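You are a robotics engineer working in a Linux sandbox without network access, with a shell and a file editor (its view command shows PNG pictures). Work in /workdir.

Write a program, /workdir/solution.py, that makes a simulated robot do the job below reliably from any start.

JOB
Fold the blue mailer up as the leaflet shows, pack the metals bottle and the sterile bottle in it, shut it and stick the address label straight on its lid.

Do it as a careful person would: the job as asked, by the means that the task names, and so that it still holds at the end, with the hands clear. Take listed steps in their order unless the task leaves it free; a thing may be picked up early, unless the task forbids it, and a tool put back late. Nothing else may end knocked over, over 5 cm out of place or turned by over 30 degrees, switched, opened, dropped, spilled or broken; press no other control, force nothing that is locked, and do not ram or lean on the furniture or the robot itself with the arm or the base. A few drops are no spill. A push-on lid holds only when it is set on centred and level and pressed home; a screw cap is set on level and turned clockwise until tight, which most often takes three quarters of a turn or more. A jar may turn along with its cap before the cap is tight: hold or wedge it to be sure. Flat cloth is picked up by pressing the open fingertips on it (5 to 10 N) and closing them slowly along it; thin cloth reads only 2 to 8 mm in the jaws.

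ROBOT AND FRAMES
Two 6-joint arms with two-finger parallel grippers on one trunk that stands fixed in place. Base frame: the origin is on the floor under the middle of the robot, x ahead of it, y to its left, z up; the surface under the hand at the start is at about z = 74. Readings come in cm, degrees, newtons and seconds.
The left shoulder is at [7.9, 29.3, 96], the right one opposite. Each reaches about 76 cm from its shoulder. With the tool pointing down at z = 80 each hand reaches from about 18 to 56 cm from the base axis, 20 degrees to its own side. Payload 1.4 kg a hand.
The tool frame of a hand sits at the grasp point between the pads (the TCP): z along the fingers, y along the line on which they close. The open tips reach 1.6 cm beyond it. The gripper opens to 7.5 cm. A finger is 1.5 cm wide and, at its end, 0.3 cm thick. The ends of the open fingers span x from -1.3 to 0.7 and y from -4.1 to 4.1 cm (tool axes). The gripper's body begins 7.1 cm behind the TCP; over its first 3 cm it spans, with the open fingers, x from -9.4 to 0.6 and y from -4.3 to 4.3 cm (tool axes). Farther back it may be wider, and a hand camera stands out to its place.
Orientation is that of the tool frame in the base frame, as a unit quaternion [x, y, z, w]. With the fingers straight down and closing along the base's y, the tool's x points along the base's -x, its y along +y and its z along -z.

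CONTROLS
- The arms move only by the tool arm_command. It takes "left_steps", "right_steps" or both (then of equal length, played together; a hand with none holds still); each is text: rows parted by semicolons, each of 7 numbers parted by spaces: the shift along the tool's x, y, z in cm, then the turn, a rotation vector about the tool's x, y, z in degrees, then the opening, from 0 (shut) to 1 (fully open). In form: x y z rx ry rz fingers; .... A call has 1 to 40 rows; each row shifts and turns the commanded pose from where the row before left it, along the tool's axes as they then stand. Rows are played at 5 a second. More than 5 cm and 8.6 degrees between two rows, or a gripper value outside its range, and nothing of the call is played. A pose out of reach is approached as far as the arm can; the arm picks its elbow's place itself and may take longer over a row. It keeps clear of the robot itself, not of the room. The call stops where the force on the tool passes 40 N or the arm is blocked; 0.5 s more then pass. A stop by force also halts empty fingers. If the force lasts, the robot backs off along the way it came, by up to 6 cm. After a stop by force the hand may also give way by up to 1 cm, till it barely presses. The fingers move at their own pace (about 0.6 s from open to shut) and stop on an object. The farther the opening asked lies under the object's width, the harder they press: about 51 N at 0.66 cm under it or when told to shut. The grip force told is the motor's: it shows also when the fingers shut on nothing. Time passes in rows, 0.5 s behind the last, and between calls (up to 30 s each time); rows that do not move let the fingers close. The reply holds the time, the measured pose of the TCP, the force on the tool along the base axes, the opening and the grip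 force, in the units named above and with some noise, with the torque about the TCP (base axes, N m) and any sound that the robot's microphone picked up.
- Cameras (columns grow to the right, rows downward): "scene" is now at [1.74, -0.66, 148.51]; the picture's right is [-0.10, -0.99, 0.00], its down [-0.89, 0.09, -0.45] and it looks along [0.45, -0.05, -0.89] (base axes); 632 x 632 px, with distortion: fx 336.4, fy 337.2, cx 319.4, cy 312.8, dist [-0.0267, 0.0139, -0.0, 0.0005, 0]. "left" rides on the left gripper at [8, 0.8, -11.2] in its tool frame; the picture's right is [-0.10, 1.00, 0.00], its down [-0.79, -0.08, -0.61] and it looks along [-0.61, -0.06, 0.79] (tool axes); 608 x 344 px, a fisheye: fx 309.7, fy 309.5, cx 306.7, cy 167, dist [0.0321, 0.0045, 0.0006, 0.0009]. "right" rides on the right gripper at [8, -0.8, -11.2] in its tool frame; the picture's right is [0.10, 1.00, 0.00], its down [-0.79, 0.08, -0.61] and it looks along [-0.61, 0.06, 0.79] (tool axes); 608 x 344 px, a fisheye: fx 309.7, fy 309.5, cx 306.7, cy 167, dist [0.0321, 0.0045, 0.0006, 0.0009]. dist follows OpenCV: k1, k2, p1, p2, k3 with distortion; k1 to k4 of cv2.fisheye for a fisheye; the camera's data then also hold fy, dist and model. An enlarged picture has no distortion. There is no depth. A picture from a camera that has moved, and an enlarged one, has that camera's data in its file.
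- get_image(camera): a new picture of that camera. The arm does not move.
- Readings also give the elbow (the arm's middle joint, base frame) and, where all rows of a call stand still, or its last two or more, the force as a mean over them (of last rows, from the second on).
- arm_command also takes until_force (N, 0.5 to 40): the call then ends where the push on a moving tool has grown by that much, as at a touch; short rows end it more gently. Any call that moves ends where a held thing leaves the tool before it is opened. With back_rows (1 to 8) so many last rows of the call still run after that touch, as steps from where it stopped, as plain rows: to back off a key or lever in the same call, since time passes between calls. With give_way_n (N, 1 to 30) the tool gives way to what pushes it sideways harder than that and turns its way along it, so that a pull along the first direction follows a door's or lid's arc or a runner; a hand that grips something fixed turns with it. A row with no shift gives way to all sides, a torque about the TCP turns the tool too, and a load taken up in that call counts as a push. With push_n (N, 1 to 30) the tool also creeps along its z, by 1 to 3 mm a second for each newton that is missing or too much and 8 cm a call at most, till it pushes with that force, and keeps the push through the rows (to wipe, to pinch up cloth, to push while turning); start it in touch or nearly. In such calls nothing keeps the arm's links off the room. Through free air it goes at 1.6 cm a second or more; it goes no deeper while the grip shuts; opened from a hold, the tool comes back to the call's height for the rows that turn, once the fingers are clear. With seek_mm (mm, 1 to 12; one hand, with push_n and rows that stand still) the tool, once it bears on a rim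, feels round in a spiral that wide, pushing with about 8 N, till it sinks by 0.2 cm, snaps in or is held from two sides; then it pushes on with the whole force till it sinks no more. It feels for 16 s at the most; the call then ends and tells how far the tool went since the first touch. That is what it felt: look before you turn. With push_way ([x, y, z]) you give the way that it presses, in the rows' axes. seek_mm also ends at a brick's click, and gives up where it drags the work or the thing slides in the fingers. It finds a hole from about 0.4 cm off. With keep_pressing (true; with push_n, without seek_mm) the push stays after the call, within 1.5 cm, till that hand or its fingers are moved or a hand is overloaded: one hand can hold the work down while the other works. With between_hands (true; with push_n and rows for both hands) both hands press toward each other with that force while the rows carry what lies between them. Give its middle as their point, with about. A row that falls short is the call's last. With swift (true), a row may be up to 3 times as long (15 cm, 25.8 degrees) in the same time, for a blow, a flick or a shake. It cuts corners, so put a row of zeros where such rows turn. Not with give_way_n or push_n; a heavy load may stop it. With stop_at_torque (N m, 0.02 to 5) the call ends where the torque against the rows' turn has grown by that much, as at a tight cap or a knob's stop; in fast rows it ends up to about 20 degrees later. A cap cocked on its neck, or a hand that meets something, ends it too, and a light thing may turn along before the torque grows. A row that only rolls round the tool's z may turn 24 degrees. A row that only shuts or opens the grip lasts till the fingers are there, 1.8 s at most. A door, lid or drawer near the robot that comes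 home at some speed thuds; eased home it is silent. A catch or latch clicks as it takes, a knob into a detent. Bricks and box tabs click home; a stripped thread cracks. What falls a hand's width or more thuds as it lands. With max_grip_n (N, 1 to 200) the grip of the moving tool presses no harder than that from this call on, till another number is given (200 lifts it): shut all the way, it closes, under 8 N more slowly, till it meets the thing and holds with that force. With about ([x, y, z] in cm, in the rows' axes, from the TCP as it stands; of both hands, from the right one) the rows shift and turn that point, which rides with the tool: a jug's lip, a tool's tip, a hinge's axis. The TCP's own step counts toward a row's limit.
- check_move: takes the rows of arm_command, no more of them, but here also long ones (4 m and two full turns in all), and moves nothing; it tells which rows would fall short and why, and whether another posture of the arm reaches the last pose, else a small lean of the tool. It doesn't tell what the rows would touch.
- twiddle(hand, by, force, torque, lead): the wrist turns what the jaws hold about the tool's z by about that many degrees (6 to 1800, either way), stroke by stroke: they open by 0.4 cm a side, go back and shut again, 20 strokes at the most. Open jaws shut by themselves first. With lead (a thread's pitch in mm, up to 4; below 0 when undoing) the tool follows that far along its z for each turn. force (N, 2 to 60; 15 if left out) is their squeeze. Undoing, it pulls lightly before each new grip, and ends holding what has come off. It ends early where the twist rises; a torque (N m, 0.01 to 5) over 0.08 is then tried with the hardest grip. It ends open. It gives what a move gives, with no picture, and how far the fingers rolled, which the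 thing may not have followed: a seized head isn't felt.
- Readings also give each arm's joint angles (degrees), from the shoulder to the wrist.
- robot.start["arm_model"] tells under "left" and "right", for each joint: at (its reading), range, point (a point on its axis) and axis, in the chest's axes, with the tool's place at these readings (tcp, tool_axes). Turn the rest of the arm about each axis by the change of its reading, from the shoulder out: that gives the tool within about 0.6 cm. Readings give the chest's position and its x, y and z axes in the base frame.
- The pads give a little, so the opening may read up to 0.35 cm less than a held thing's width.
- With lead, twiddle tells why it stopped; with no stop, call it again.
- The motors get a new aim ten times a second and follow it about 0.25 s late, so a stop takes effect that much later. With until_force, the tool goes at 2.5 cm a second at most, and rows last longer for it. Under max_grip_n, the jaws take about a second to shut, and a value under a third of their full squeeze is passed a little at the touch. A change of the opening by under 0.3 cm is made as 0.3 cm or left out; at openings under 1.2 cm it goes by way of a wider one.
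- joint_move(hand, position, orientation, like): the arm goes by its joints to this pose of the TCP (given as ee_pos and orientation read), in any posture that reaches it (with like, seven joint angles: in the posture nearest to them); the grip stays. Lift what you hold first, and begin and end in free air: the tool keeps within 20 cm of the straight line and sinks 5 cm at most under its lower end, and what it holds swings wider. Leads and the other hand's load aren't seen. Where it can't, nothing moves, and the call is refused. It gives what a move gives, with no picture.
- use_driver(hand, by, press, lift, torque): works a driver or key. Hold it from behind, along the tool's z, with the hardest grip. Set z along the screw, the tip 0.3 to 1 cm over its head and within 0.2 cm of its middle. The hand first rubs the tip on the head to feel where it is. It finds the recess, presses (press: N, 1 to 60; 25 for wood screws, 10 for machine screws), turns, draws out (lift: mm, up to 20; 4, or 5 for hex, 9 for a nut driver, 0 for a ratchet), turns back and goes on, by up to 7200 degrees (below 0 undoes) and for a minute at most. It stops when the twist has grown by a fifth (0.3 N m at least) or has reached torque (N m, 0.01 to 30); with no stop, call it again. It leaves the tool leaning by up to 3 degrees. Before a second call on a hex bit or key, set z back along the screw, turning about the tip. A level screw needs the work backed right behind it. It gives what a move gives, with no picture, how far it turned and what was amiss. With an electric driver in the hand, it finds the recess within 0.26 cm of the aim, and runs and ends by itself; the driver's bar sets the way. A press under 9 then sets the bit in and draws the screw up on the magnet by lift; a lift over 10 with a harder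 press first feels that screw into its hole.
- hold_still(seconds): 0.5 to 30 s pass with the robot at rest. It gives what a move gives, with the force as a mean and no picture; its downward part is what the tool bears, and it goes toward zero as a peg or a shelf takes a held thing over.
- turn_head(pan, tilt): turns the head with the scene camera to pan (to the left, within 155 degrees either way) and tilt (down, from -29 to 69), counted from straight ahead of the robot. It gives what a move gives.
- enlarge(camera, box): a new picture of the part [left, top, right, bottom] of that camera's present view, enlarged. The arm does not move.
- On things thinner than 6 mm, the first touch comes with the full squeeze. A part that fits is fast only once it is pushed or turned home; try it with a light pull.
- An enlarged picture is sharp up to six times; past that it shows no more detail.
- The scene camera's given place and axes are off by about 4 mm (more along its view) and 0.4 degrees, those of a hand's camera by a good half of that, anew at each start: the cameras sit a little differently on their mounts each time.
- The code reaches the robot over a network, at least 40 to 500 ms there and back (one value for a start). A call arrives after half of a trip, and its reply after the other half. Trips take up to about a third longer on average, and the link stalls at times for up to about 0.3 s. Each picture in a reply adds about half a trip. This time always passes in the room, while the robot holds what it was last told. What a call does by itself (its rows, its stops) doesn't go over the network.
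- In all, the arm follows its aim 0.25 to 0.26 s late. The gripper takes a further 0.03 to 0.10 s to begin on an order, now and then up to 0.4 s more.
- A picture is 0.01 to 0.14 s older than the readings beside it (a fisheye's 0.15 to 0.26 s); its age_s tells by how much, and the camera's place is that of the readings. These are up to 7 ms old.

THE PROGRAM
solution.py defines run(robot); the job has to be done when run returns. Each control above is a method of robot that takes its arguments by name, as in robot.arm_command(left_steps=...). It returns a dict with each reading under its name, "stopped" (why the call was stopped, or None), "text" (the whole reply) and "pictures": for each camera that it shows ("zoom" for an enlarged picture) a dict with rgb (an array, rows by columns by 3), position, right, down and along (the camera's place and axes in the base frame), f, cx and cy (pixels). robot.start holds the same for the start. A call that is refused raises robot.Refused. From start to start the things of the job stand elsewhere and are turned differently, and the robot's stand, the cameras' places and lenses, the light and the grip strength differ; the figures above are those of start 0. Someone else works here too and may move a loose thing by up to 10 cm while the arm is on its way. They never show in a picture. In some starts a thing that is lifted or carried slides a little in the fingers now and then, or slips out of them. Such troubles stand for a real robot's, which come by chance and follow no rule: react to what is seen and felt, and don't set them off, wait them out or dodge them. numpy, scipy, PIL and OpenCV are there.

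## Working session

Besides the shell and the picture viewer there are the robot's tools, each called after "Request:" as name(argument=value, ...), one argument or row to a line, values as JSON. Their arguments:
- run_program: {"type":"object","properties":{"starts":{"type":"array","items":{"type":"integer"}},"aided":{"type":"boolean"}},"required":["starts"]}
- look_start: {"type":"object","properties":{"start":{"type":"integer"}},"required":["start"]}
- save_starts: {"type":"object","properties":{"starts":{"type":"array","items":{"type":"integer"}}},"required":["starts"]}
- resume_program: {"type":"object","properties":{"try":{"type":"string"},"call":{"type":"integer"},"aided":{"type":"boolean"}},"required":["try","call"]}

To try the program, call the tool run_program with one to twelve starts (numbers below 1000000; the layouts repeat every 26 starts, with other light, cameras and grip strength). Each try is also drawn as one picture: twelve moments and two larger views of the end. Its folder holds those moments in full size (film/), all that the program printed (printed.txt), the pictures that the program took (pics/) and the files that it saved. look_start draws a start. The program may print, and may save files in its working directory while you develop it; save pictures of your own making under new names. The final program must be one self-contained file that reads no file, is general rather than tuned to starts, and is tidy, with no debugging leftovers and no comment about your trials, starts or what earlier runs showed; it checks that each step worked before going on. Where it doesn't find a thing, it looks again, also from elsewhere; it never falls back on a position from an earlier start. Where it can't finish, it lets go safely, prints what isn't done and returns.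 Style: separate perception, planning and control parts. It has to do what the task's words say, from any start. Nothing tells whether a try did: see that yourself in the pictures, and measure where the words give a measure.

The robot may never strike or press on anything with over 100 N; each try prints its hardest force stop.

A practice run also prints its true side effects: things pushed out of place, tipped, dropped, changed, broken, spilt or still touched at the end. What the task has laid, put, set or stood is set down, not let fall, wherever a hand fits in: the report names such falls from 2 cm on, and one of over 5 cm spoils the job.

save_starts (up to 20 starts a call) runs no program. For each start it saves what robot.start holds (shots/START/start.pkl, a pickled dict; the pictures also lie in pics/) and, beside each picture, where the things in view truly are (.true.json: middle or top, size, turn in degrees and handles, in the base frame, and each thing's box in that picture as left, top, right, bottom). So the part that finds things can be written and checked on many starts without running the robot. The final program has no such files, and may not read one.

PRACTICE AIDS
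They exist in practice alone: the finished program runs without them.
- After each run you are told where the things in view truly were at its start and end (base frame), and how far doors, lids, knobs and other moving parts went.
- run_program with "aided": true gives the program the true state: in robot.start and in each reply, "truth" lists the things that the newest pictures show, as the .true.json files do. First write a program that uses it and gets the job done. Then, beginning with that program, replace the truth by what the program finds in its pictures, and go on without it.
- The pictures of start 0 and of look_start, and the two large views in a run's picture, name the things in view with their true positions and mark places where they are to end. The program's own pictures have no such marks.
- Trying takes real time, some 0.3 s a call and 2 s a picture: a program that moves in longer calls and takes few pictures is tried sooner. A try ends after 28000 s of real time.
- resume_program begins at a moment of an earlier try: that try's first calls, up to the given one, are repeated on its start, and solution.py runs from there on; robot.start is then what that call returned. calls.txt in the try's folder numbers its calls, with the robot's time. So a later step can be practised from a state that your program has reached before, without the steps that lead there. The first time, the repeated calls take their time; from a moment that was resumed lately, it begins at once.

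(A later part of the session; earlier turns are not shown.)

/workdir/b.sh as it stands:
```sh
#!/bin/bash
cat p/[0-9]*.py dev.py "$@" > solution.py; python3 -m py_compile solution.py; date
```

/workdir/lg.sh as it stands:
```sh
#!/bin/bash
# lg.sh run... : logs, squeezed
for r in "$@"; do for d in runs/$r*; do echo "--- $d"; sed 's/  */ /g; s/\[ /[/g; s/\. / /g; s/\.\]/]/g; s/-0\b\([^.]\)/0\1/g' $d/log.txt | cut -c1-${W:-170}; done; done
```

Request:
resume_program(
  try="100_start4",
  call=556,
  aided=true,
)

```text
start 4: the program ran to its end; ended at 1792 s after 276 calls; force stops 1, the hardest at 40 N; side effects: none; picture: runs/103_start4/film.png
truly, at the start (base frame, cm): blue mailer middle [49.1, -1.5, 74.1], turned -63.0 degrees; metals bottle middle [40.4, 31.6, 75.7], turned -50.0 degrees; blue mailer inside top [49.5, -1.3, 74.2], turned -63.0 degrees; sterile bottle middle [60.6, 31.9, 75.7], turned -68.0 degrees; address label middle [36.5, -35.7, 81.5], turned -75.0 degrees; blue mailer left front ear middle [37.0, 5.4, 74.1], turned to -0.0 degrees (shut 90.0, open 0.0); blue mailer left inner wall middle [41.1, 14.1, 74.1], turned to 0.0 degrees (shut 90.0, open 0.0); blue mailer left wall top middle [42.3, 11.7, 74.1], turned to -0.0 degrees (shut 90.0, open 0.0); blue mailer left outer wall middle [43.6, 9.3, 74.1], turned to 0.0 degrees (shut 90.0, open 0.0); blue mailer left back ear middle [50.6, 12.4, 74.1], turned to 0.0 degrees (shut 90.0, open 0.0); blue mailer front wall middle [42.2, -5.0, 74.1], turned to 0.0 degrees (shut 90.0, open 0.0); blue mailer right front ear middle [47.6, -15.3, 74.1], turned to -0.0 degrees (shut 90.0, open 0.0); blue mailer back wall middle [56.1, 2.1, 74.1], turned to 0.0 degrees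 (shut 90.0, open 0.0); blue mailer left lid wing middle [58.2, 15.1, 74.1], turned to 0.0 degrees (shut 90.0, open 0.0); label feeder middle [40.6, -34.6, 77.7], turned -75.0 degrees; blue mailer right outer wall middle [54.6, -12.2, 74.1], turned to -0.0 degrees (shut 90.0, open 0.0)
truly, at the end (base frame, cm): blue mailer middle [43.1, 7.8, 74.1], turned -67.0 degrees; metals bottle middle [34.0, 52.5, 75.7], turned -60.0 degrees; blue mailer inside top [43.5, 8.0, 74.2], turned -67.0 degrees; sterile bottle middle [45.3, 51.9, 75.7], turned -89.0 degrees; address label middle [36.5, -35.7, 81.5], turned -75.0 degrees; blue mailer left lid wing middle [43.1, 19.3, 84.5], turned to 17.2 degrees (shut 90.0, open 0.0); label feeder middle [40.6, -34.6, 77.7], turned -75.0 degrees; blue mailer left wall top middle [39.4, 16.4, 79.1], turned to 86.8 degrees (shut 90.0, open 0.0); blue mailer left outer wall middle [39.3, 16.7, 76.6], turned to 89.5 degrees (shut 90.0, open 0.0); blue mailer left inner wall middle [39.5, 16.2, 76.7], turned to 92.3 degrees (shut 90.0, open 0.0); blue mailer left front ear middle [36.6, 15.2, 76.5], turned to 89.5 degrees (shut 90.0, open 0.0); blue mailer right front ear middle [44.0, -2.0, 76.5], turned to 89.5 degrees (shut 90.0, open 0.0); blue mailer right wall top middle [46.8, -0.8, 79.1], turned to 94.9 degrees (shut 90.0, open 0.0); blue mailer right lid wing middle [49.4, 1.5, 84.4], turned to 103.3 degrees (shut 90.0, open 0.0); blue mailer right outer wall middle [46.9, -1.0, 76.6], turned to 89.5 degrees (shut 90.0, open 0.0); blue mailer right inner wall middle [46.7, -0.5, 76.6], turned to 84.2 degrees (shut 90.0, open 0.0)
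truly, parts that move: blue mailer left front ear turns from 90 (shut) to 0 (open) degrees: -0 at the start, -0 to 89.5 on the way, 89.5 at the end; blue mailer left inner wall turns from 90 (shut) to 0 (open) degrees: 0 at the start, 0 to 92.3 on the way, 92.3 at the end; blue mailer left wall top turns from 90 (shut) to 0 (open) degrees: -0 at the start, -0 to 88.1 on the way, 86.8 at the end; blue mailer left outer wall turns from 90 (shut) to 0 (open) degrees: 0 at the start, 0 to 89.5 on the way, 89.5 at the end; blue mailer left back ear turns from 90 (shut) to 0 (open) degrees: 0 at the start, 0 to 0 on the way, 0 at the end; blue mailer front wall turns from 90 (shut) to 0 (open) degrees: 0 at the start, 0 to 89.7 on the way, 89.7 at the end; blue mailer right front ear turns from 90 (shut) to 0 (open) degrees: -0 at the start, -0 to 90.1 on the way, 89.5 at the end; blue mailer back wall turns from 90 (shut) to 0 (open) degrees: 0 at the start, 0 to 91.5 on the way, 90.6 at the end
GAVE UP 6 folding the wings and the tuck flap #832 the lid's flaps do not stay in
```

```bash
cd /workdir; W=200 ./lg.sh 103
```

```text
--- runs/103_start4
== 5 rolling the side walls
 slide#560-568 3/3 -> [39 12 -91]
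 look#570 (38.8 11.0 -92)d[0.1 0.1]+0 ov0.95 LFE=0(90) LBE=0(90) RBE=76(93) RT=0(-10) RI=17(28)
 STOP 595 stopped in row 4 (right hand): the held thing left the tool; the commanded pose is now the measured one
 STOP 612 stopped in row 8 (right hand): the arm was blocked; the commanded pose is now the measured one
 STOP 614 stopped in row 9 (right hand): the arm was blocked; the commanded pose is now the measured one
 STOP 616 stopped in row 9 (right hand): the arm was blocked; the commanded pose is now the measured one
 lock_side#604-620 right clicks 0
 look#623 (37.7 12.3 -90)d[0 0.2]+0 ov0.96 LFE=0(90) LBE=0(90) LT=88(97) RO=52
 STOP 635 stopped in row 6 (right hand): the force on the tool passed its limit at 40 N (the readings are from after the
 !raise_side#629-636: stopped in row 6 (right hand): the force on the tool passed its limit at 40 N (t
 look#643 (37.7 12.9 -90)d[0.1 0.2]0 ov0.96 LFE=0(90) LBE=0(90) LT=88(99) RO=51
 STOP 666 stopped in row 7 (right hand): the held thing left the tool; the commanded pose is now the measured one
 SOUND 688 heard: click, click
 lock_side#677-690 right clicks 2
 look#693 (37.9 13.3 -90)d[0.1 0.1]0 ov0.96 LFE=0(90) LBE=0(90) LT=87(101) RO=90 RT=97(0) RI=84(20)
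 done #693 t0 cpu12
== 6 folding the wings and the tuck flap
 slide#693-701 5/5 -> [41 8 -90]
 look#704 (40.7 9.3 -89)d[0 0.2]+0 ov0.96 LFE=0(90) LBE=0(90) LT=87(100)
 push_round#708-718 right tuck 0.0
 look#742 (43.0 10.9 -91)d[0.1 0.1]0 ov0.94 lid=1? tuck=65?(31) LFE=0(90) LBE=0(90) LT=87(102) LW=17 RW=103(111)
 slide#742-750 4/4 -> [43 6 -91]
 look#753 (43.7 6.8 -89)d[0.1 0.1]0 ov0.91 LFE=0(90) LBE=0(90) LT=87(102) RW=103(111)
 push_round#757-767 right tuck 0.0
 look#791 (45.4 7.7 -87)d[0.1 0.1]+0 ov0.92 lid=1?(5) tuck=65?(85) LFE=0(91) LBE=0(90) LT=87(101) LW=17 RW=103(109)
 slide#791-799 3/3 -> [43 8 -87]
 look#801 (44.4 7.4 -86)d[0.1 0.2]+0 ov0.92 LFE=0(91) LBE=0(90) LT=87(100)
 look#832 (43.2 7.9 -67)d[0.1 0.1]+0 ov0.93 lid=2? tuck=50? LBE=0(90) LT=87(100) LW=17 RW=103(108)
GAVE UP the lid's flaps do not stay in
```

```bash
cd /workdir && sed -n '/^629 /,/^637 /p' runs/103_start4/calls.txt | cut -c1-200; ls runs/103_start4/pics | tail -5; ls runs/103_start4/pics | wc -l; nproc
```

```text
629 1320.7 s arm_command
630 1324.7 s arm_command
631 1326.7 s arm_command
632 1328.3 s arm_command
633 1329.9 s arm_command
634 1331.1 s arm_command
635 1333.0 s arm_command
636 1335.0 s arm_command
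637 1336.8 s arm_command
872_zoom.png
874_zoom.json
874_zoom.png
904_zoom.json
904_zoom.png
44
2
```

```bash
cd /workdir && wc -l p/*.py && cat m.py && cat lg.sh && cat r.sh && nproc && free -g
```

```text
   393 p/10_geometry.py
   465 p/20_perception.py
   737 p/30_planning.py
   245 p/40_control.py
    54 p/45_scene.py
   263 p/48_hands.py
   356 p/50_job.py
  2513 total
#!/usr/bin/env python3
# m.py 'run:call:first:last[:python]' ...   one solution.py for several resume points, told apart by the robot's time
import sys,glob,json,re,subprocess
out='SPECS=[]\n'
for i,spec in enumerate(sys.argv[1:]):
    run,call,first,last,*code=spec.split(':',4); call=int(call)
    d=sorted(glob.glob(f'runs/{run}')+glob.glob(f'runs/{run}_*'))[0]
    S=json.load(open(f'{d}/state{call:04d}.json'))
    t=[float(l.split()[1]) for l in open(d+'/calls.txt') if l.split()[0]==str(call)][0]
    out+=f'def spec{i}(j,b):\n    global LOUD,DETAIL,LIMIT\n    {(code or ["pass"])[0]}\n    j.play({first},{last})\nSPECS.append(({t},{S!r},spec{i}))\n'
out+='''def run(robot):
    t,S,f=min(SPECS,key=lambda s:abs(s[0]-robot.start['time']))
    j=begin(robot,S); j.body.n0=j.body.n
    try: f(j,j.body)
    except Limit: print('LIMIT #%d'%j.body.n)
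'''
open('exp/_r.py','w').write(out); subprocess.run(['./b.sh','exp/_r.py'])
#!/bin/bash
# lg.sh run... : logs, squeezed
for r in "$@"; do for d in runs/$r*; do echo "--- $d"; sed 's/  */ /g; s/\[ /[/g; s/\. / /g; s/\.\]/]/g; s/-0\b\([^.]\)/0\1/g' $d/log.txt | cut -c1-${W:-170}; done; done
#!/bin/bash
# r.sh first last [run call] [python lines run before play]
S=None; [ -n "$3" ] && S=$(sed 's/null/None/g' $(ls -d runs/$3*|head -1)/state$(printf %04d $4).json)
printf 'S=%s\ndef run(robot):\n    global LOUD,DETAIL\n    j=begin(robot,S); b=j.body\n    %s\n    j.play(%s,%s)\n' "$S" "${5:-pass}" $1 $2 > exp/_r.py; ./b.sh exp/_r.py
2
               total        used        free      shared  buff/cache   available
Mem:               3           0           3           0           0           3
Swap:              0           0           0
```

```bash
cd /workdir && cat p/50_job.py
```

```text
# ======================================================================================================
# The job
# ======================================================================================================

BOTTLES = tuple(CAP_CHANNEL)
HEAD_TILT = 62


def both(parts, value):
    return {f'{hand} {part}': value for hand in HANDS for part in parts}


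LID_RANGES = {'lid': (-18, 42), 'tuck': (-18, 110)} | both(['wing'], (-30, 110))


class Job:
    """The steps in their order. Each is checked with the cameras, and tried again if it didn't work."""

    def __init__(self, body):
        self.body, self.scene = body, Scene(body)
        self.hands, self.bench = Hands(body, self.scene), self.scene.bench
        self.chains = {hand: arm.chain for hand, arm in body.arms.items()}

    @property
    def mailer(self):
        return self.scene.mailer

    @property
    def angles(self):
        return self.scene.mailer.angles

    def expect(self, angles):
        self.scene.mailer = self.mailer.folded(angles)

    def steps(self):
        return {'finding the things': self.survey,
                'laying the blank square': self.lay_out,
                'checking the arms against the blank': self.calibrate,
                'raising the front and back walls': self.raise_walls,
                'turning the ears in': self.fold_ears,
                'rolling the side walls': self.roll_sides,
                'folding the wings and the tuck flap': self.fold_lid_flaps,
                'packing the bottles': self.pack,
                'shutting the lid': self.shut,
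                'sticking the label on': self.stick_label}

    def run(self):
        left = self.steps()
        try:
            for name, step in self.steps().items():
                step()
                del left[name]
        except Trouble as trouble:
            print(f'Stopped because {trouble}. Not done: {", ".join(left)}.')
            self.hands.withdraw()
        with contextlib.suppress(Trouble):
            self.hands.park()

    # ---- What the steps share ----

    def insist(self, fault, work, look, done, passable=None, tries=4):
        """Works and looks till the work is done; after the last try a passable result will do."""
        for _ in range(tries):
            if done():
                return
            try:
                work()
            except Trouble:
                self.hands.withdraw()
            look()
        if not (passable or done)():
            raise Trouble(fault)

    def look(self, ranges=None, guesses=({},)):
        self.hands.rest()
        if self.scene.look(ranges, guesses) < 0.85:
            self.hands.park()
            self.scene.mailer = self.scene.finder(self.body.overview()).search(self.mailer, 25, 60)
            if self.scene.look(ranges, guesses) < 0.7:
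                raise Trouble('the mailer does not look as it should')

    def find(self, *names):
        """Looks for things; for those that aren't seen at once, again with the head turned and the arms elsewhere."""
        for out, pan in ((0, 0), (10, 14), (10, -14)):
            self.hands.park(out)
            view = self.body.turn_head(pan, HEAD_TILT)
            names = [name for name in names if not self.scene.find(view, name)]
            if not names:
                break
        if pan:
            self.body.turn_head(0, HEAD_TILT)
        if names:
            raise Trouble(f'the {names[0]} is not to be seen')

    def hand_for(self, thing):
        return 'left' if thing.origin[1] > self.mailer.origin[1] else 'right'

    def set_aside(self, name, card):
        bottle, others = self.bench.bottles[name], self.bench.balls(name)
        balls = np.vstack([others, card_balls(self.mailer, 0.6)])
        hand = self.hand_for(bottle)
        plan = plan_carry(self.chains[hand], hand, bottle, spots_aside(hand, bottle, self.bench, others, card), ASIDE_LEANS, balls)
        if not plan:
            raise Trouble(f'the {name} is out of reach')
        self.hands.carry(name, plan)

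    def clear_away(self, path, needs):
        """Sets aside the bottles that are in the way of the mailer on a path, or of the hands' aims."""
        card = np.vstack([pose.cloud()[::3] for pose in path])
        for name in [name for name, bottle in self.bench.bottles.items() if not is_inside(self.mailer, bottle)]:
            self.insist(f'the {name} is in the way', lambda: self.set_aside(name, card), lambda: self.find(name),
                        lambda: not in_the_way(self.chains, self.bench.bottles[name], card, needs), lambda: True, tries=2)

    def make_room(self, needs, hands=HANDS, from_edge=6.0):
        """Moves the mailer and the bottles as a step needs it, and gives the hand that suits the step best.

        Needs gives the aims of the step for a mailer and a leading hand.
        """
        start = self.mailer
        square = start.moved(*start.origin[:2], FACING) if abs(wrap(start.yaw - FACING)) > 10 else start
        places = {hand: best_place(self.chains, square, self.bench, needs(square, hand), from_edge) for hand in hands}
        hand = min(hands, key=lambda each: places[each][1])
        goal = places[hand][0]
        path = straight_path(start, goal.world(MIDDLE), wrap(goal.yaw - start.yaw))
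        self.clear_away(path, needs(goal, hand))
        if np.abs(goal.pose - start.pose).max() > 1:
            self.hands.slide(sliding_stroke(path), path, 10)
            self.look()
        return hand

    # ---- Getting ready ----

    def survey(self):
        self.hands.park()
        self.scene.survey_bench(self.body.turn_head(0, HEAD_TILT))
        self.find('mailer', 'label', *BOTTLES)

    def lay_out(self):
        """Turns the blank's front wall to the robot, which takes a fingertip of each hand."""
        goal = best_place(self.chains, Mailer(40, 4, FACING), self.bench, {}, FRONT_ON_TABLE)[0]

        def work():
            slip = np.clip(0.4 * wrap(FACING - self.mailer.yaw), -12, 12)
            path = turning_path(self.mailer, goal.moved(*goal.origin[:2], FACING + slip), self.bench)
            stroke = turning_stroke(self.chains, path, self.bench)
            self.clear_away(path, stroke)
            self.hands.slide(stroke, path, 9)

        def within(turn, shift):
            return lambda: abs(wrap(self.mailer.yaw - FACING)) < turn and np.linalg.norm(self.mailer.origin - goal.origin) < shift

        self.insist('the blank does not turn', work, self.look, within(7, 5), within(20, 12), tries=10)

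    def calibrate(self):
        """Finds the head camera's error, and each arm's from its camera's pictures of the flat blank."""
        self.hands.park()
        self.scene.look()
        self.scene.calibrate_head()
        for hand in HANDS:
            misfits = []
            self.insist(f'the {hand} camera does not find the blank', lambda: misfits.append(self.hands.calibrate(hand)),
                        lambda: (self.hands.park(), self.scene.look()), lambda: min(misfits, default=9) < 1.0,
                        lambda: bool(misfits), tries=3)

    # ---- Folding ----

    def prise(self, flap, creases, hands, tops, enough, least, from_edge=6.0):
        """Lifts a flat flap till its creases keep so much of a bend that a finger gets under it."""
        tops = itertools.chain(tops, itertools.repeat(tops[-1]))

        def work():
            top = next(tops)
            hand = self.make_room(lambda mailer, each: Prising(mailer, each, flap).needs(top), hands, from_edge)
            self.hands.prise(Prising(self.mailer, hand, flap), top)

        def lifted(angle):
            return lambda: sum(self.angles[name] for name in creases) >= angle

        self.insist(f'the {creases[0]} flap does not come up', work, lambda: self.look(dict.fromkeys(creases, (0, 36))),
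                    lifted(enough), lifted(least), tries=6)

    def fold_wall(self, fold, enough, least, ear_angle=None):
        """Pushes the front or the back wall round; past upright its ears meet the side flaps and bend outward."""
        name, ears = fold.panel, [f'{fold.panel} ear']

        def work():
            hand = self.make_room(fold.needs)
            other, excess = OTHER[hand], 0.0
            if name == 'front' and self.angles[name] < 30:
                excess = self.hands.touch_off(hand, self.mailer.aim((SIDE[hand] * 5.5, -2, 0), attitude(hand, *fold.keys[0][3:]), 0), CARD)
                self.hands.rest([hand])
            self.hands.pin({other: fold.pin(self.mailer, other)}, fold.force, OPEN_APPROACH)
            self.hands.push_round(fold, hand, excess)
            self.expect({name: max(rest_after(fold.keys[-1][0]), self.angles[name])} | (both(ears, ear_angle) if ear_angle else {}))
            self.hands.rest([hand])
            self.hands.unpin([other], OPEN_APPROACH)

        ranges = {name: (0, 110)} | both(ears, (-60, 30)) | ({'lid': (-18, 30)} | both(['wing'], (-18, 42)) if name == 'back' else {})
        self.insist(f'the {name} wall does not stay up', work, lambda: self.look(ranges),
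                    lambda: self.angles[name] >= enough, lambda: self.angles[name] >= least)

    def raise_walls(self):
        self.prise('front', ['front'], HANDS, (25, 37), 13, 9, FRONT_ON_TABLE)
        if self.angles['back'] + self.angles['base'] < 14:
            hand = self.make_room(lambda mailer, each: {each: Prising(mailer, each, 'back ear').needs(34)[each]
                                                        + Prising(mailer, each, 'back').needs(49)[each]})
            self.prise('back ear', [f'{hand} back ear'], [hand], (36, 42), 9, 6)
            self.prise('back', ['back', 'base'], [hand], (49,), 14, 10)
        self.fold_wall(BACK_UP, 38, 30)
        self.fold_wall(FRONT_OVER, 83, 76, -36)
        self.fold_wall(BACK_OVER, 83, 76, -25)

    def fold_ears(self):
        for hand in HANDS:
            self.fold_ears_of(hand)

    def fold_ears_of(self, hand):
        other, ears = OTHER[hand], {fold.name(hand): fold for fold in (BACK_EAR, FRONT_EAR)}

        def below(angle):
            return [name for name in ears if self.angles[name] < angle]

        def needs(mailer, _):
            return {hand: [aim for name in below(72) for aim in ears[name].needs(mailer, hand)[hand]], other: [base_pin(mailer, other)]}

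        def work():
            self.make_room(needs, [hand])
            self.hands.pin({other: base_pin(self.mailer, other)}, 24)
            for name in below(72):
                self.hands.push_round(ears[name], hand)
                self.expect({name: 82})
            self.hands.unpin([other])

        ranges = dict.fromkeys(ears, (-30, 102)) | dict.fromkeys(('front', 'back'), (70, 100))
        self.insist(f'the {hand} ears do not stay in', work, lambda: self.look(ranges), lambda: not below(72), lambda: not below(55))

    def roll_sides(self):
        for hand in HANDS:
            self.roll_side(hand)

    def roll_side(self, hand):
        """A side wall is locked when both its tabs have clicked and it stays upright."""
        other, creases = OTHER[hand], [f'{hand} {part}' for part in ('inner', 'top', 'outer')]
        locked, sprung, flat = (dict(zip(creases, angles)) for angles in ((87, 92, 90), (70, 30, 50), (20, 3, 0)))
        locked |= {f'{hand} front ear': 90, f'{hand} back ear': 90}
        clicks = self.body.clicks

        def clicked():
            return self.body.clicks >= clicks + 2

        def upright():
            return self.angles[creases[2]] > 80

        def work():
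            self.prise('inner', creases[:2], [hand], (33, 37), 8, 6)
            self.make_room(lambda mailer, _: SideWall(mailer, hand).needs(), [hand])
            wall = SideWall(self.mailer, hand)
            self.hands.pin({other: base_pin(self.mailer, other)}, 20)
            self.hands.raise_side(wall)
            self.expect(dict(zip(creases, (80, 40, 90))))
            self.hands.unpin([other])
            self.hands.lock_side(wall, clicked)

        def look():
            self.look({creases[2]: (0, 96)}, [locked, sprung, flat])
            if upright():
                self.expect(locked)

        self.insist(f'the {hand} wall does not lock', work, look, lambda: clicked() and upright(), upright)

    def fold_lid_flaps(self):
        wings = {hand: f'{hand} wing' for hand in HANDS}

        def work():
            hand = self.make_room(lid_flap_needs)
            other, hands = OTHER[hand], self.hands
            flat = self.angles[wings[other]] < 30
            if flat:
                hands.hold_lid(other)
            else:
                hands.pin({hand: base_pin(self.mailer, hand, 2, 0)}, 20)
                hands.pinch_wing(other)
                hands.unpin([hand])
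            if self.angles['tuck'] < 50:
                hands.push_round(TUCK, hand)
                self.expect({'tuck': 60})
            hands.pinch_wing(hand)
            if flat:
                hands.let_go_of_lid(other)
                hands.pinch_wing(other)
            for each in (other, hand):
                hands.let_go_of_wing(each)
            self.expect(both(['wing'], 95))

        def folded(wing, tuck):
            return lambda: min(self.angles[name] for name in wings.values()) >= wing and self.angles['tuck'] >= tuck

        self.insist("the lid's flaps do not stay in", work, lambda: self.look(LID_RANGES), folded(85, 50), folded(75, 35), tries=3)

    # ---- Packing, shutting and labelling ----

    def pack(self):
        self.find(*BOTTLES)
        hands = {self.hand_for(bottle) for bottle in self.bench.bottles.values()}

        def needs(mailer, hand):
            return {each: aims + packing_needs(mailer, each) * (each in hands) for each, aims in Shutting(mailer, hand).needs().items()}

        self.make_room(needs)
        for name in sorted(BOTTLES, key=lambda name: np.linalg.norm(self.bench.bottles[name].origin - self.mailer.origin)):
            self.insist(f'the {name} is not in the mailer', lambda: self.pack_bottle(name), lambda: (self.find(*BOTTLES), self.scene.look()),
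                        lambda: is_inside(self.mailer, self.bench.bottles[name]), tries=5)

    def pack_bottle(self, name):
        bottle, others = self.bench.bottles[name], self.bench.loose(name)
        hand = self.hand_for(bottle)
        slot = max((-SIDE[hand] * SLOT, SIDE[hand] * SLOT), key=lambda u: min(6, distance([self.mailer.world((u, 0, 1.5))], others)))
        plan = plan_carry(self.chains[hand], hand, bottle, spots_inside(self.mailer, hand, slot), PACKING_LEANS,
                          np.vstack([self.bench.balls(name), card_balls(self.mailer, 0.6)]))
        if plan:
            self.hands.carry(name, plan)
        else:
            self.set_aside(name, self.mailer.cloud())

    def shut(self):
        shut = {'lid': 90, 'tuck': 90, 'back': 90} | both(['wing'], 92)

        def work():
            hand = self.make_room(lambda mailer, each: Shutting(mailer, each).needs())
            self.hands.shut(Shutting(self.mailer, hand))
            self.expect(shut)

        def look():
            self.look({'lid': (0, 92)}, [shut, shut | {'lid': 45, 'tuck': 65}])
            if self.angles['lid'] < 80:
                self.look(LID_RANGES | {'lid': (-18, 80)})

        self.insist('the lid does not stay shut', work, look, lambda: self.angles['lid'] >= 85)

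    def stick_label(self):
        self.find('label')
        hand = self.hand_for(self.bench.feeder)
        taking = label_grip(self.chains[hand], hand, self.bench.feeder)
        laying = LabelGrip(hand, taking.heading, 22)
        self.make_room(lambda mailer, _: laying_needs(mailer, laying), [hand])
        self.hands.take_label(taking)
        self.hands.travel(hand, laying.laying(self.mailer)[0])
        self.hands.lay_label(laying, self.mailer)
        self.hands.rest([hand])
        self.hands.rub_label(OTHER[hand])


def run(robot):
    Job(Body(robot)).run()
```

```bash
cd /workdir && cat p/48_hands.py p/45_scene.py
```

```text
class Hands:
    """The moves that the job is made of. Each begins and ends in free air, unless it takes hold of something."""

    def __init__(self, body, scene):
        self.body, self.scene, self.arms = body, scene, body.arms

    # ---- Free air ----

    def travel(self, hand, aim, carrying=None, grip=Body.FULL_GRIP):
        """A move round whatever is in the way; carrying names a bottle that is in the hand."""
        arm, other = self.arms[hand], self.arms[OTHER[hand]]
        balls = np.vstack([card_balls(self.scene.mailer, 0.6), self.scene.bench.balls(carrying)])
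        aim = within_reach(arm.chain, aim.with_gap(arm.aim.gap) if aim.gap is None else aim)
        route, _ = Surroundings(arm.chain, hand, other.chain, other.aim, balls).route(arm.aim.but(), aim, 4.5 if carrying else 2.5)
        self.body.move({hand: route}, speed=2 if carrying else 3.5, turn=5 if carrying else 7.5, grip=grip, free=not carrying)

    def go(self, aims):
        for hand, aim in aims.items():
            if np.linalg.norm(self.arms[hand].aim.tip - aim.tip) > 3:
                self.travel(hand, aim)

    def rest(self, hands=HANDS):
        self.go({hand: rest_aim(hand, self.scene.mailer) for hand in hands})

    def park(self, out=0.0):
        self.go({hand: park_aim(hand, out) for hand in HANDS})

    def withdraw(self):
        """Lets go and backs off along the fingers, after a move that went wrong."""
        for hand, arm in self.arms.items():
            if arm.aim.tip[2] < TABLE + 16:
                aim = arm.actual.but(gap=min(JAW, arm.gap + 1.5))
                with contextlib.suppress(Trouble):
                    self.body.move({hand: aim}, rows=4)
                    self.body.move({hand: aim.but(3 * Z - 4 * aim.axes[:, 2])}, speed=1)

    def calibrate(self, hand):
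        """Learns an arm's errors from its camera's pictures of the flat blank; gives their misfit in pixels."""
        arm, blank, sightings = self.arms[hand], self.scene.mailer, []
        for aim in sighting_aims(arm.chain, hand, blank, self.scene.bench.balls()):
            self.travel(hand, aim)
            sighting = Sighting(self.body.hand_view(hand), arm)
            if sighting.match(blank, arm.errors):
                sightings.append(sighting)
        self.scene.check_unmoved()
        if len(sightings) < 5:
            raise Trouble('too few pictures show the blank')
        errors, misfits = fit_arm(blank, sightings)
        arm.believe(errors)
        return np.mean(misfits)

    # ---- Pressing and sliding ----

    def press(self, aims, force):
        """Stands fingertips, which are just over their aims, on the card and keeps them pressing."""
        force = min(force, *(self.arms[hand].chain.most_press(aim) for hand, aim in aims.items()))
        self.body.move({hand: [aim, aim.but(push=-force * Z)] for hand, aim in aims.items()}, speed=0.5)
        for _ in range(2):
            self.body.move({hand: self.arms[hand].actual.but(gap=aim.gap, push=-force * Z) for hand, aim in aims.items()}, rows=2)

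    def pin(self, aims, force, approach=PIN_APPROACH):
        """Holds the mailer down at each hand's aim; approach gives the shifts that lead there."""
        ways = {hand: shifted(self.scene.mailer, hand, aim, approach) for hand, aim in aims.items()}
        for hand, way in ways.items():
            self.travel(hand, way[0])
        self.scene.check_unmoved()
        self.body.move({hand: way[1:] for hand, way in ways.items()}, free=True)
        self.press(aims, force)
        self.scene.mailer = self.scene.mailer.resting_on('base')

    def unpin(self, hands, approach=PIN_APPROACH):
        here = {hand: self.arms[hand].actual.but(gap=self.arms[hand].aim.gap) for hand in hands}
        self.body.move({hand: shifted(self.scene.mailer, hand, here[hand], [(0, 0, 0), *approach[::-1]]) for hand in hands})

    def slide(self, stroke, path, force):
        """Drags the mailer along a path, as far as the stroke goes, with fingertips that press on it."""
        self.pin({hand: aims[0] for hand, aims in stroke.items()}, force)
        lifts = {hand: (self.arms[hand].aim.tip - aims[0].tip) * Z for hand, aims in stroke.items()}
        self.body.move({hand: dragging([aim.but(lifts[hand]) for aim in aims], force) for hand, aims in stroke.items()}, rows=3)
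        self.scene.mailer = path[min(map(len, stroke.values())) - 1].resting_on('base')
        self.unpin(stroke)

    def touch_off(self, hand, aim, height=0.0):
        """How much too high the fingertips are read, as felt on a surface of that height under an aim."""
        low = aim.but(Z * (TABLE + height + standoff(aim.axes, Z) - aim.tip[2]))
        self.travel(hand, low.but(6 * Z))
        self.body.move({hand: low.but(1.2 * Z)}, free=True)
        self.body.move({hand: [low, low.but(-0.4 * Z, push=-3 * Z)]}, speed=0.4)
        excess = self.arms[hand].actual.tip[2] - low.tip[2]
        self.body.move({hand: low.but((excess + 1) * Z)}, speed=0.4)
        return excess

    # ---- Folding ----

    def prise(self, plan, top):
        """Lifts the edge of a flat flap by tilting the hand so far."""
        hand, move, press = plan.hand, self.body.move, plan.press
        snug, rest = plan.span - 0.9, 0.45 * top
        self.travel(hand, plan.aim(-1, 0.6, 8))
        self.scene.check_unmoved()
        move({hand: plan.aim(-1, 0.6, 1)}, free=True)
        move({hand: [plan.aim(-1, 0.6), plan.aim(-1, 0.6, 0, 8, None, 0.4)]}, speed=0.3)
        pinching = ([plan.aim(-1, 0, 0, 8, snug, 0.4)] * 3
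                    + [plan.aim(-1, 0, 0, force, snug, 3 / force) for force in np.linspace(8, press, 4)])
        tilting = ([plan.aim(-1, -0.3, 0, press, plan.shut, 3 / press)] * 2
                   + [plan.aim(tilt, -0.3, 0, press, plan.shut, max(0, 0.1 - tilt / 20)) for tilt in range(1, top + 1, 3)])
        easing = ([plan.aim(tilt, -0.3, 0, press, plan.shut, 0) for tilt in np.arange(top - 2, rest, -3)]
                  + [plan.aim(rest, -0.3, 0, press / 2, plan.shut, 0)])
        move({hand: pinching}, rows=1, grip=plan.grip)
        with contextlib.suppress(Stopped):
            move({hand: tilting}, rows=1, grip=plan.grip)
        move({hand: easing}, rows=1, grip=plan.grip)
        wide = min(JAW, self.arms[hand].gap + 1.4)
        move({hand: plan.aim(rest, -0.3, 0, 0, wide)}, rows=4)
        move({hand: [plan.aim(rest, -0.3, 2, 0, wide), plan.aim(10, 0, 8, 0, wide)]})

    def push_round(self, fold, hand, excess=0.0):
        """Pushes a panel round its crease; the mailer has to be held."""
        mailer = self.scene.mailer
        before, forth, back, after = fold.in_reach(self.arms[hand].chain, mailer, hand).aims(mailer, hand)
        self.travel(hand, before[0])
        self.body.move({hand: [aim.but(excess * Z) for aim in before[1:]]}, free=True)
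        self.body.follow(hand, [aim.but(excess * Z, push=aim.push) for aim in forth], lead=fold.lead, speed=fold.speed)
        self.body.move({hand: back + after}, speed=1.3)

    def pinches(self, hand, aim):
        """Whether the jaws are down at their aim and shut on the three layers of a side wall."""
        return 0.47 < self.arms[hand].gap < 1.8 and self.arms[hand].actual.tip[2] < aim.tip[2] + 1.4

    def raise_side(self, wall):
        """Curls a side wall up and pinches it double; the hand stays astride it, and the mailer has to be held."""
        hand, move, wedge, double = wall.hand, self.body.move, wall.wedge(), wall.double()
        excess = self.touch_off(hand, wedge[0])
        move({hand: wedge[0].but(excess * Z)}, speed=0.4)
        self.body.follow(hand, [aim.but(excess * Z, push=aim.push) for aim in wedge], lead=2, speed=1)
        move({hand: wall.climb()}, speed=1)
        move({hand: double[0]}, rows=8)
        for aim in double[1:]:
            move({hand: aim}, speed=0.65, grip=10, trimmed=True)
            self.arms[hand].take_up_lag()
        move({hand: double[-1].with_gap(0)}, rows=5, grip=10)
        if not self.pinches(hand, double[-1]):
            move({hand: [aim.but() for aim in double[-3:0:-1]]}, speed=1)
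            raise Trouble('the side wall does not fold double')
        for aim in wall.mount():
            move({hand: aim}, speed=0.6)

    def lock_side(self, wall, clicked):
        """Brings the inner wall of a raised side home and presses on it till its tabs have clicked."""
        hand, other, move, pinch = wall.hand, OTHER[wall.hand], self.body.move, wall.pinch()
        on_top = self.arms[hand].actual.but(gap=self.arms[hand].aim.gap)
        self.travel(other, pinch[0].but(wall.mailer.way(0, -1, 2)))
        move({other: pinch[:4]}, speed=0.7)
        move({hand: shifted(wall.mailer, hand, on_top, [(0.3, 0, 0.6)])}, rows=3)
        move({other: pinch[4:]}, speed=0.5, grip=9)
        move({other: pinch[-1].with_gap(0)}, rows=4, grip=9)
        if self.pinches(other, pinch[-1]):
            move({other: self.arms[other].actual.but(gap=0, push=-6 * Z)}, rows=3, grip=4)
            for force in (14, 20, 25, 29):
                if not clicked():
                    press = min(force, self.arms[hand].chain.most_press(on_top))
                    with contextlib.suppress(Stopped):
                        move({hand: [on_top.but(push=-press * Z)] * 2}, rows=4)
        move({hand: on_top.but(push=-4 * Z), other: pinch[-1].with_gap(3.6)}, rows=5)
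        move({other: self.arms[other].aim.but(-9 * pinch[-1].axes[:, 2])})
        move({hand: shifted(wall.mailer, hand, on_top, [(0, 0, 0.3), (1, 0, 1.5), (7, 0, 5)])})

    def hold_lid(self, hand):
        """Takes the standing lid between the jaws, reaching over a wing that is still flat."""
        mailer = self.scene.mailer
        self.travel(hand, astride_lid(mailer, hand, 8, 3, 6))
        self.scene.check_unmoved()
        self.body.move({hand: astride_lid(mailer, hand, -2.2, 3, 6)}, free=True)
        self.body.move({hand: astride_lid(mailer, hand, -2.2, 0, 0)}, rows=6)

    def let_go_of_lid(self, hand):
        self.body.move({hand: astride_lid(self.scene.mailer, hand, -2.2, 3, 6)}, rows=5)
        self.body.move({hand: astride_lid(self.scene.mailer, hand, 8, 3, 6)})

    def pinch_wing(self, hand):
        """Takes a wing round its crease and holds it to the lid; the mailer has to be held till then."""
        mailer = self.scene.mailer
        aims = wing_wrap(mailer, hand)
        self.travel(hand, shifted(mailer, hand, aims[0], [(6, 1, 1)])[0])
        self.body.move({hand: aims[0]}, free=True)
        self.body.follow(hand, aims, lead=4, speed=1.2)
        self.body.move({hand: astride_lid(mailer, hand, -2.2, 0.7, 0.8, 5)}, rows=6)

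    def let_go_of_wing(self, hand):
        aims = [aim.but(push=aim.push / 2) for aim in wing_wrap(self.scene.mailer, hand)[:-7:-1]]
        self.body.move({hand: aims[0]}, rows=5)
        self.body.move({hand: aims + shifted(self.scene.mailer, hand, aims[-1], [(8, 0, 2)])}, speed=1.2)

    def shut(self, plan):
        hand, other, leading, pressing = plan.hand, OTHER[plan.hand], plan.leading(), plan.pressing()
        self.pin({other: backstop(plan.mailer, other)}, 16, BACKSTOP_APPROACH)
        self.travel(hand, leading[0].but(4 * Z))
        self.body.move({hand: leading[0]}, free=True)
        self.body.follow(hand, leading, lead=2, speed=1)
        for aim in pressing:
            self.body.move({hand: aim}, speed=0.5)
        self.body.move({hand: [pressing[-1].but(), pressing[-1].but(6 * Z)]}, speed=0.5)
        self.unpin([other], BACKSTOP_APPROACH)

    # ---- Bottles ----

    BOTTLE_GRIP = 18

    def carry(self, name, plan):
        """Takes a bottle where the hand's camera sees it, and sets it down at the plan's goal."""
        hand, move, bottles = plan.hand, self.body.move, self.scene.bench.bottles
        self.travel(hand, plan.taking(bottles[name])[0])
        seen = fit_bottle(self.body.hand_view(hand), name, bottles[name], 3, 20)
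        if not seen:
            raise Trouble(f'the {name} is no longer where it was')
        _, over, down = plan.taking(seen)
        move({hand: [over, down]}, speed=1)
        move({hand: down.with_gap(0)}, rows=7, grip=self.BOTTLE_GRIP)
        if not BOTTLE - 0.6 < self.arms[hand].gap < BOTTLE + 0.5:
            raise Trouble(f'the {name} was not gripped')
        setting = plan.setting()
        move({hand: down.but(4.3 * Z, gap=0)}, speed=1, grip=self.BOTTLE_GRIP)
        self.travel(hand, setting[0], name, self.BOTTLE_GRIP)
        move({hand: setting[1:-1]}, speed=1.2, grip=self.BOTTLE_GRIP)
        move({hand: setting[-1].but(push=-2 * Z)}, speed=0.4, grip=self.BOTTLE_GRIP)
        bottles[name] = plan.goal
        loose = self.arms[hand].actual.but(0.1 * Z, gap=BOTTLE + 1.2)
        move({hand: loose}, rows=4)
        move({hand: [loose.but(-5 * loose.axes[:, 2]), loose.but(Z - 11 * loose.axes[:, 2])]}, speed=1.2)

    # ---- Label ----

    def take_label(self, grip):
        hand, move, bench = grip.hand, self.body.move, self.scene.bench
        self.travel(hand, grip.taking(bench.feeder)[0].but(4 * Z))
        seen = fit_label(self.body.hand_view(hand), bench.feeder, FEEDER_TOP, turn=10)
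        if not seen:
            raise Trouble('the label is no longer where it was')
        before, under, closing, held = grip.taking(seen)
        move({hand: before}, free=True)
        move({hand: under}, speed=0.6)
        move({hand: [closing, held]}, rows=5)
        move({hand: grip.peeling(seen)}, speed=0.5)

    def lay_label(self, grip, mailer):
        """Lays the held label on the lid; the other hand holds it there while the fingers come off its glue."""
        hand, other, move, laying = grip.hand, OTHER[grip.hand], self.body.move, grip.laying(mailer)
        move({hand: laying[:2]}, speed=0.6)
        move({hand: laying[2:]}, speed=0.4)
        self.pin({other: on_label(mailer, other, 1.6)}, 14, LABEL_APPROACH)
        loose = grip.at(mailer, (LABEL_PLACE, -2.6, LID_TOP + 0.5), 2.2)
        move({hand: loose}, rows=6)
        move({hand: loose.but(mailer.way(0, -5, 0))}, speed=0.3)
        move({hand: loose.but(mailer.way(0, -5, 6))})

    def rub_label(self, hand):
        """Presses the label on, place by place, with a hand that already stands on it."""
        for v in (3.2, 0, -1.6, -3.2):
            here, aim = self.arms[hand].aim, on_label(self.scene.mailer, hand, v)
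            self.body.move({hand: [here.but(), here.but(1.8 * Z), aim.but(1.8 * Z), aim] + [aim.but(push=-8 * Z)] * 2}, speed=0.6)
        self.unpin([hand], LABEL_APPROACH)


class Scene:
    """What the cameras have told of the mailer and of the things round it."""

    def __init__(self, body):
        self.body, self.mailer, self.bench = body, Mailer(42, 0, FACING), Bench()
        self.other_blue = np.zeros((0, 3))

    def finder(self, view):
        return MailerFinder(view, self.other_blue)

    def close_up(self):
        cloud = self.mailer.cloud()
        return self.body.zoom((cloud.min(0) + cloud.max(0)) / 2, 27)

    def look(self, ranges=None, guesses=({},)):
        """Brings the mailer up to date; ranges gives the angles that creases may have, and guesses their likely ones."""
        finder, guesses = self.finder(self.close_up()), [self.mailer.folded(angles) for angles in guesses]
        if 5 < self.mailer.angles['base'] + self.mailer.angles['back'] < 35:
            guesses = [guess.resting_on(name) for guess in guesses for name in ('base', 'back')]
        self.mailer, overlap = max((finder.fit(guess, ranges or {}) for guess in guesses), key=lambda fit: fit[1])
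        return overlap

    def check_unmoved(self):
        if self.finder(self.close_up()).stray(self.mailer) > 0.1:
            raise Trouble('the mailer is no longer where it was')

    def find(self, view, name):
        """Looks for a thing in a wide view, and then closely at each place where it may be; tells whether it was found."""
        if name == 'mailer':
            self.mailer = self.finder(view).search(self.mailer, 35, 180)
            return self.look() > 0.85
        if name == 'label':
            fits = (fit_label(self.body.zoom(guess.world((0, 0, FEEDER_TOP)), 12), guess, FEEDER_TOP)
                    for guess in spot_labels(view, self.bench.edge))
        else:
            fits = (fit_bottle(self.body.zoom(guess.origin, 12), name, guess) for guess in spot_bottles(view, name))
        found = next(filter(None, itertools.islice(fits, 3)), None)
        if found and name == 'label':
            self.bench.feeder = found
        elif found:
            self.bench.bottles[name] = found
        return bool(found)

    def survey_bench(self, view):
        self.bench.edge = table_edge(view)
        self.bench.leaflet, self.other_blue = find_leaflet(view)

    def calibrate_head(self):
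        view = self.close_up()
        self.body.head_error = fit_head(view, self.mailer)
        view.pose = view.corrected(self.body.head_error)
        self.mailer = self.finder(view).refine(self.mailer, {})
```

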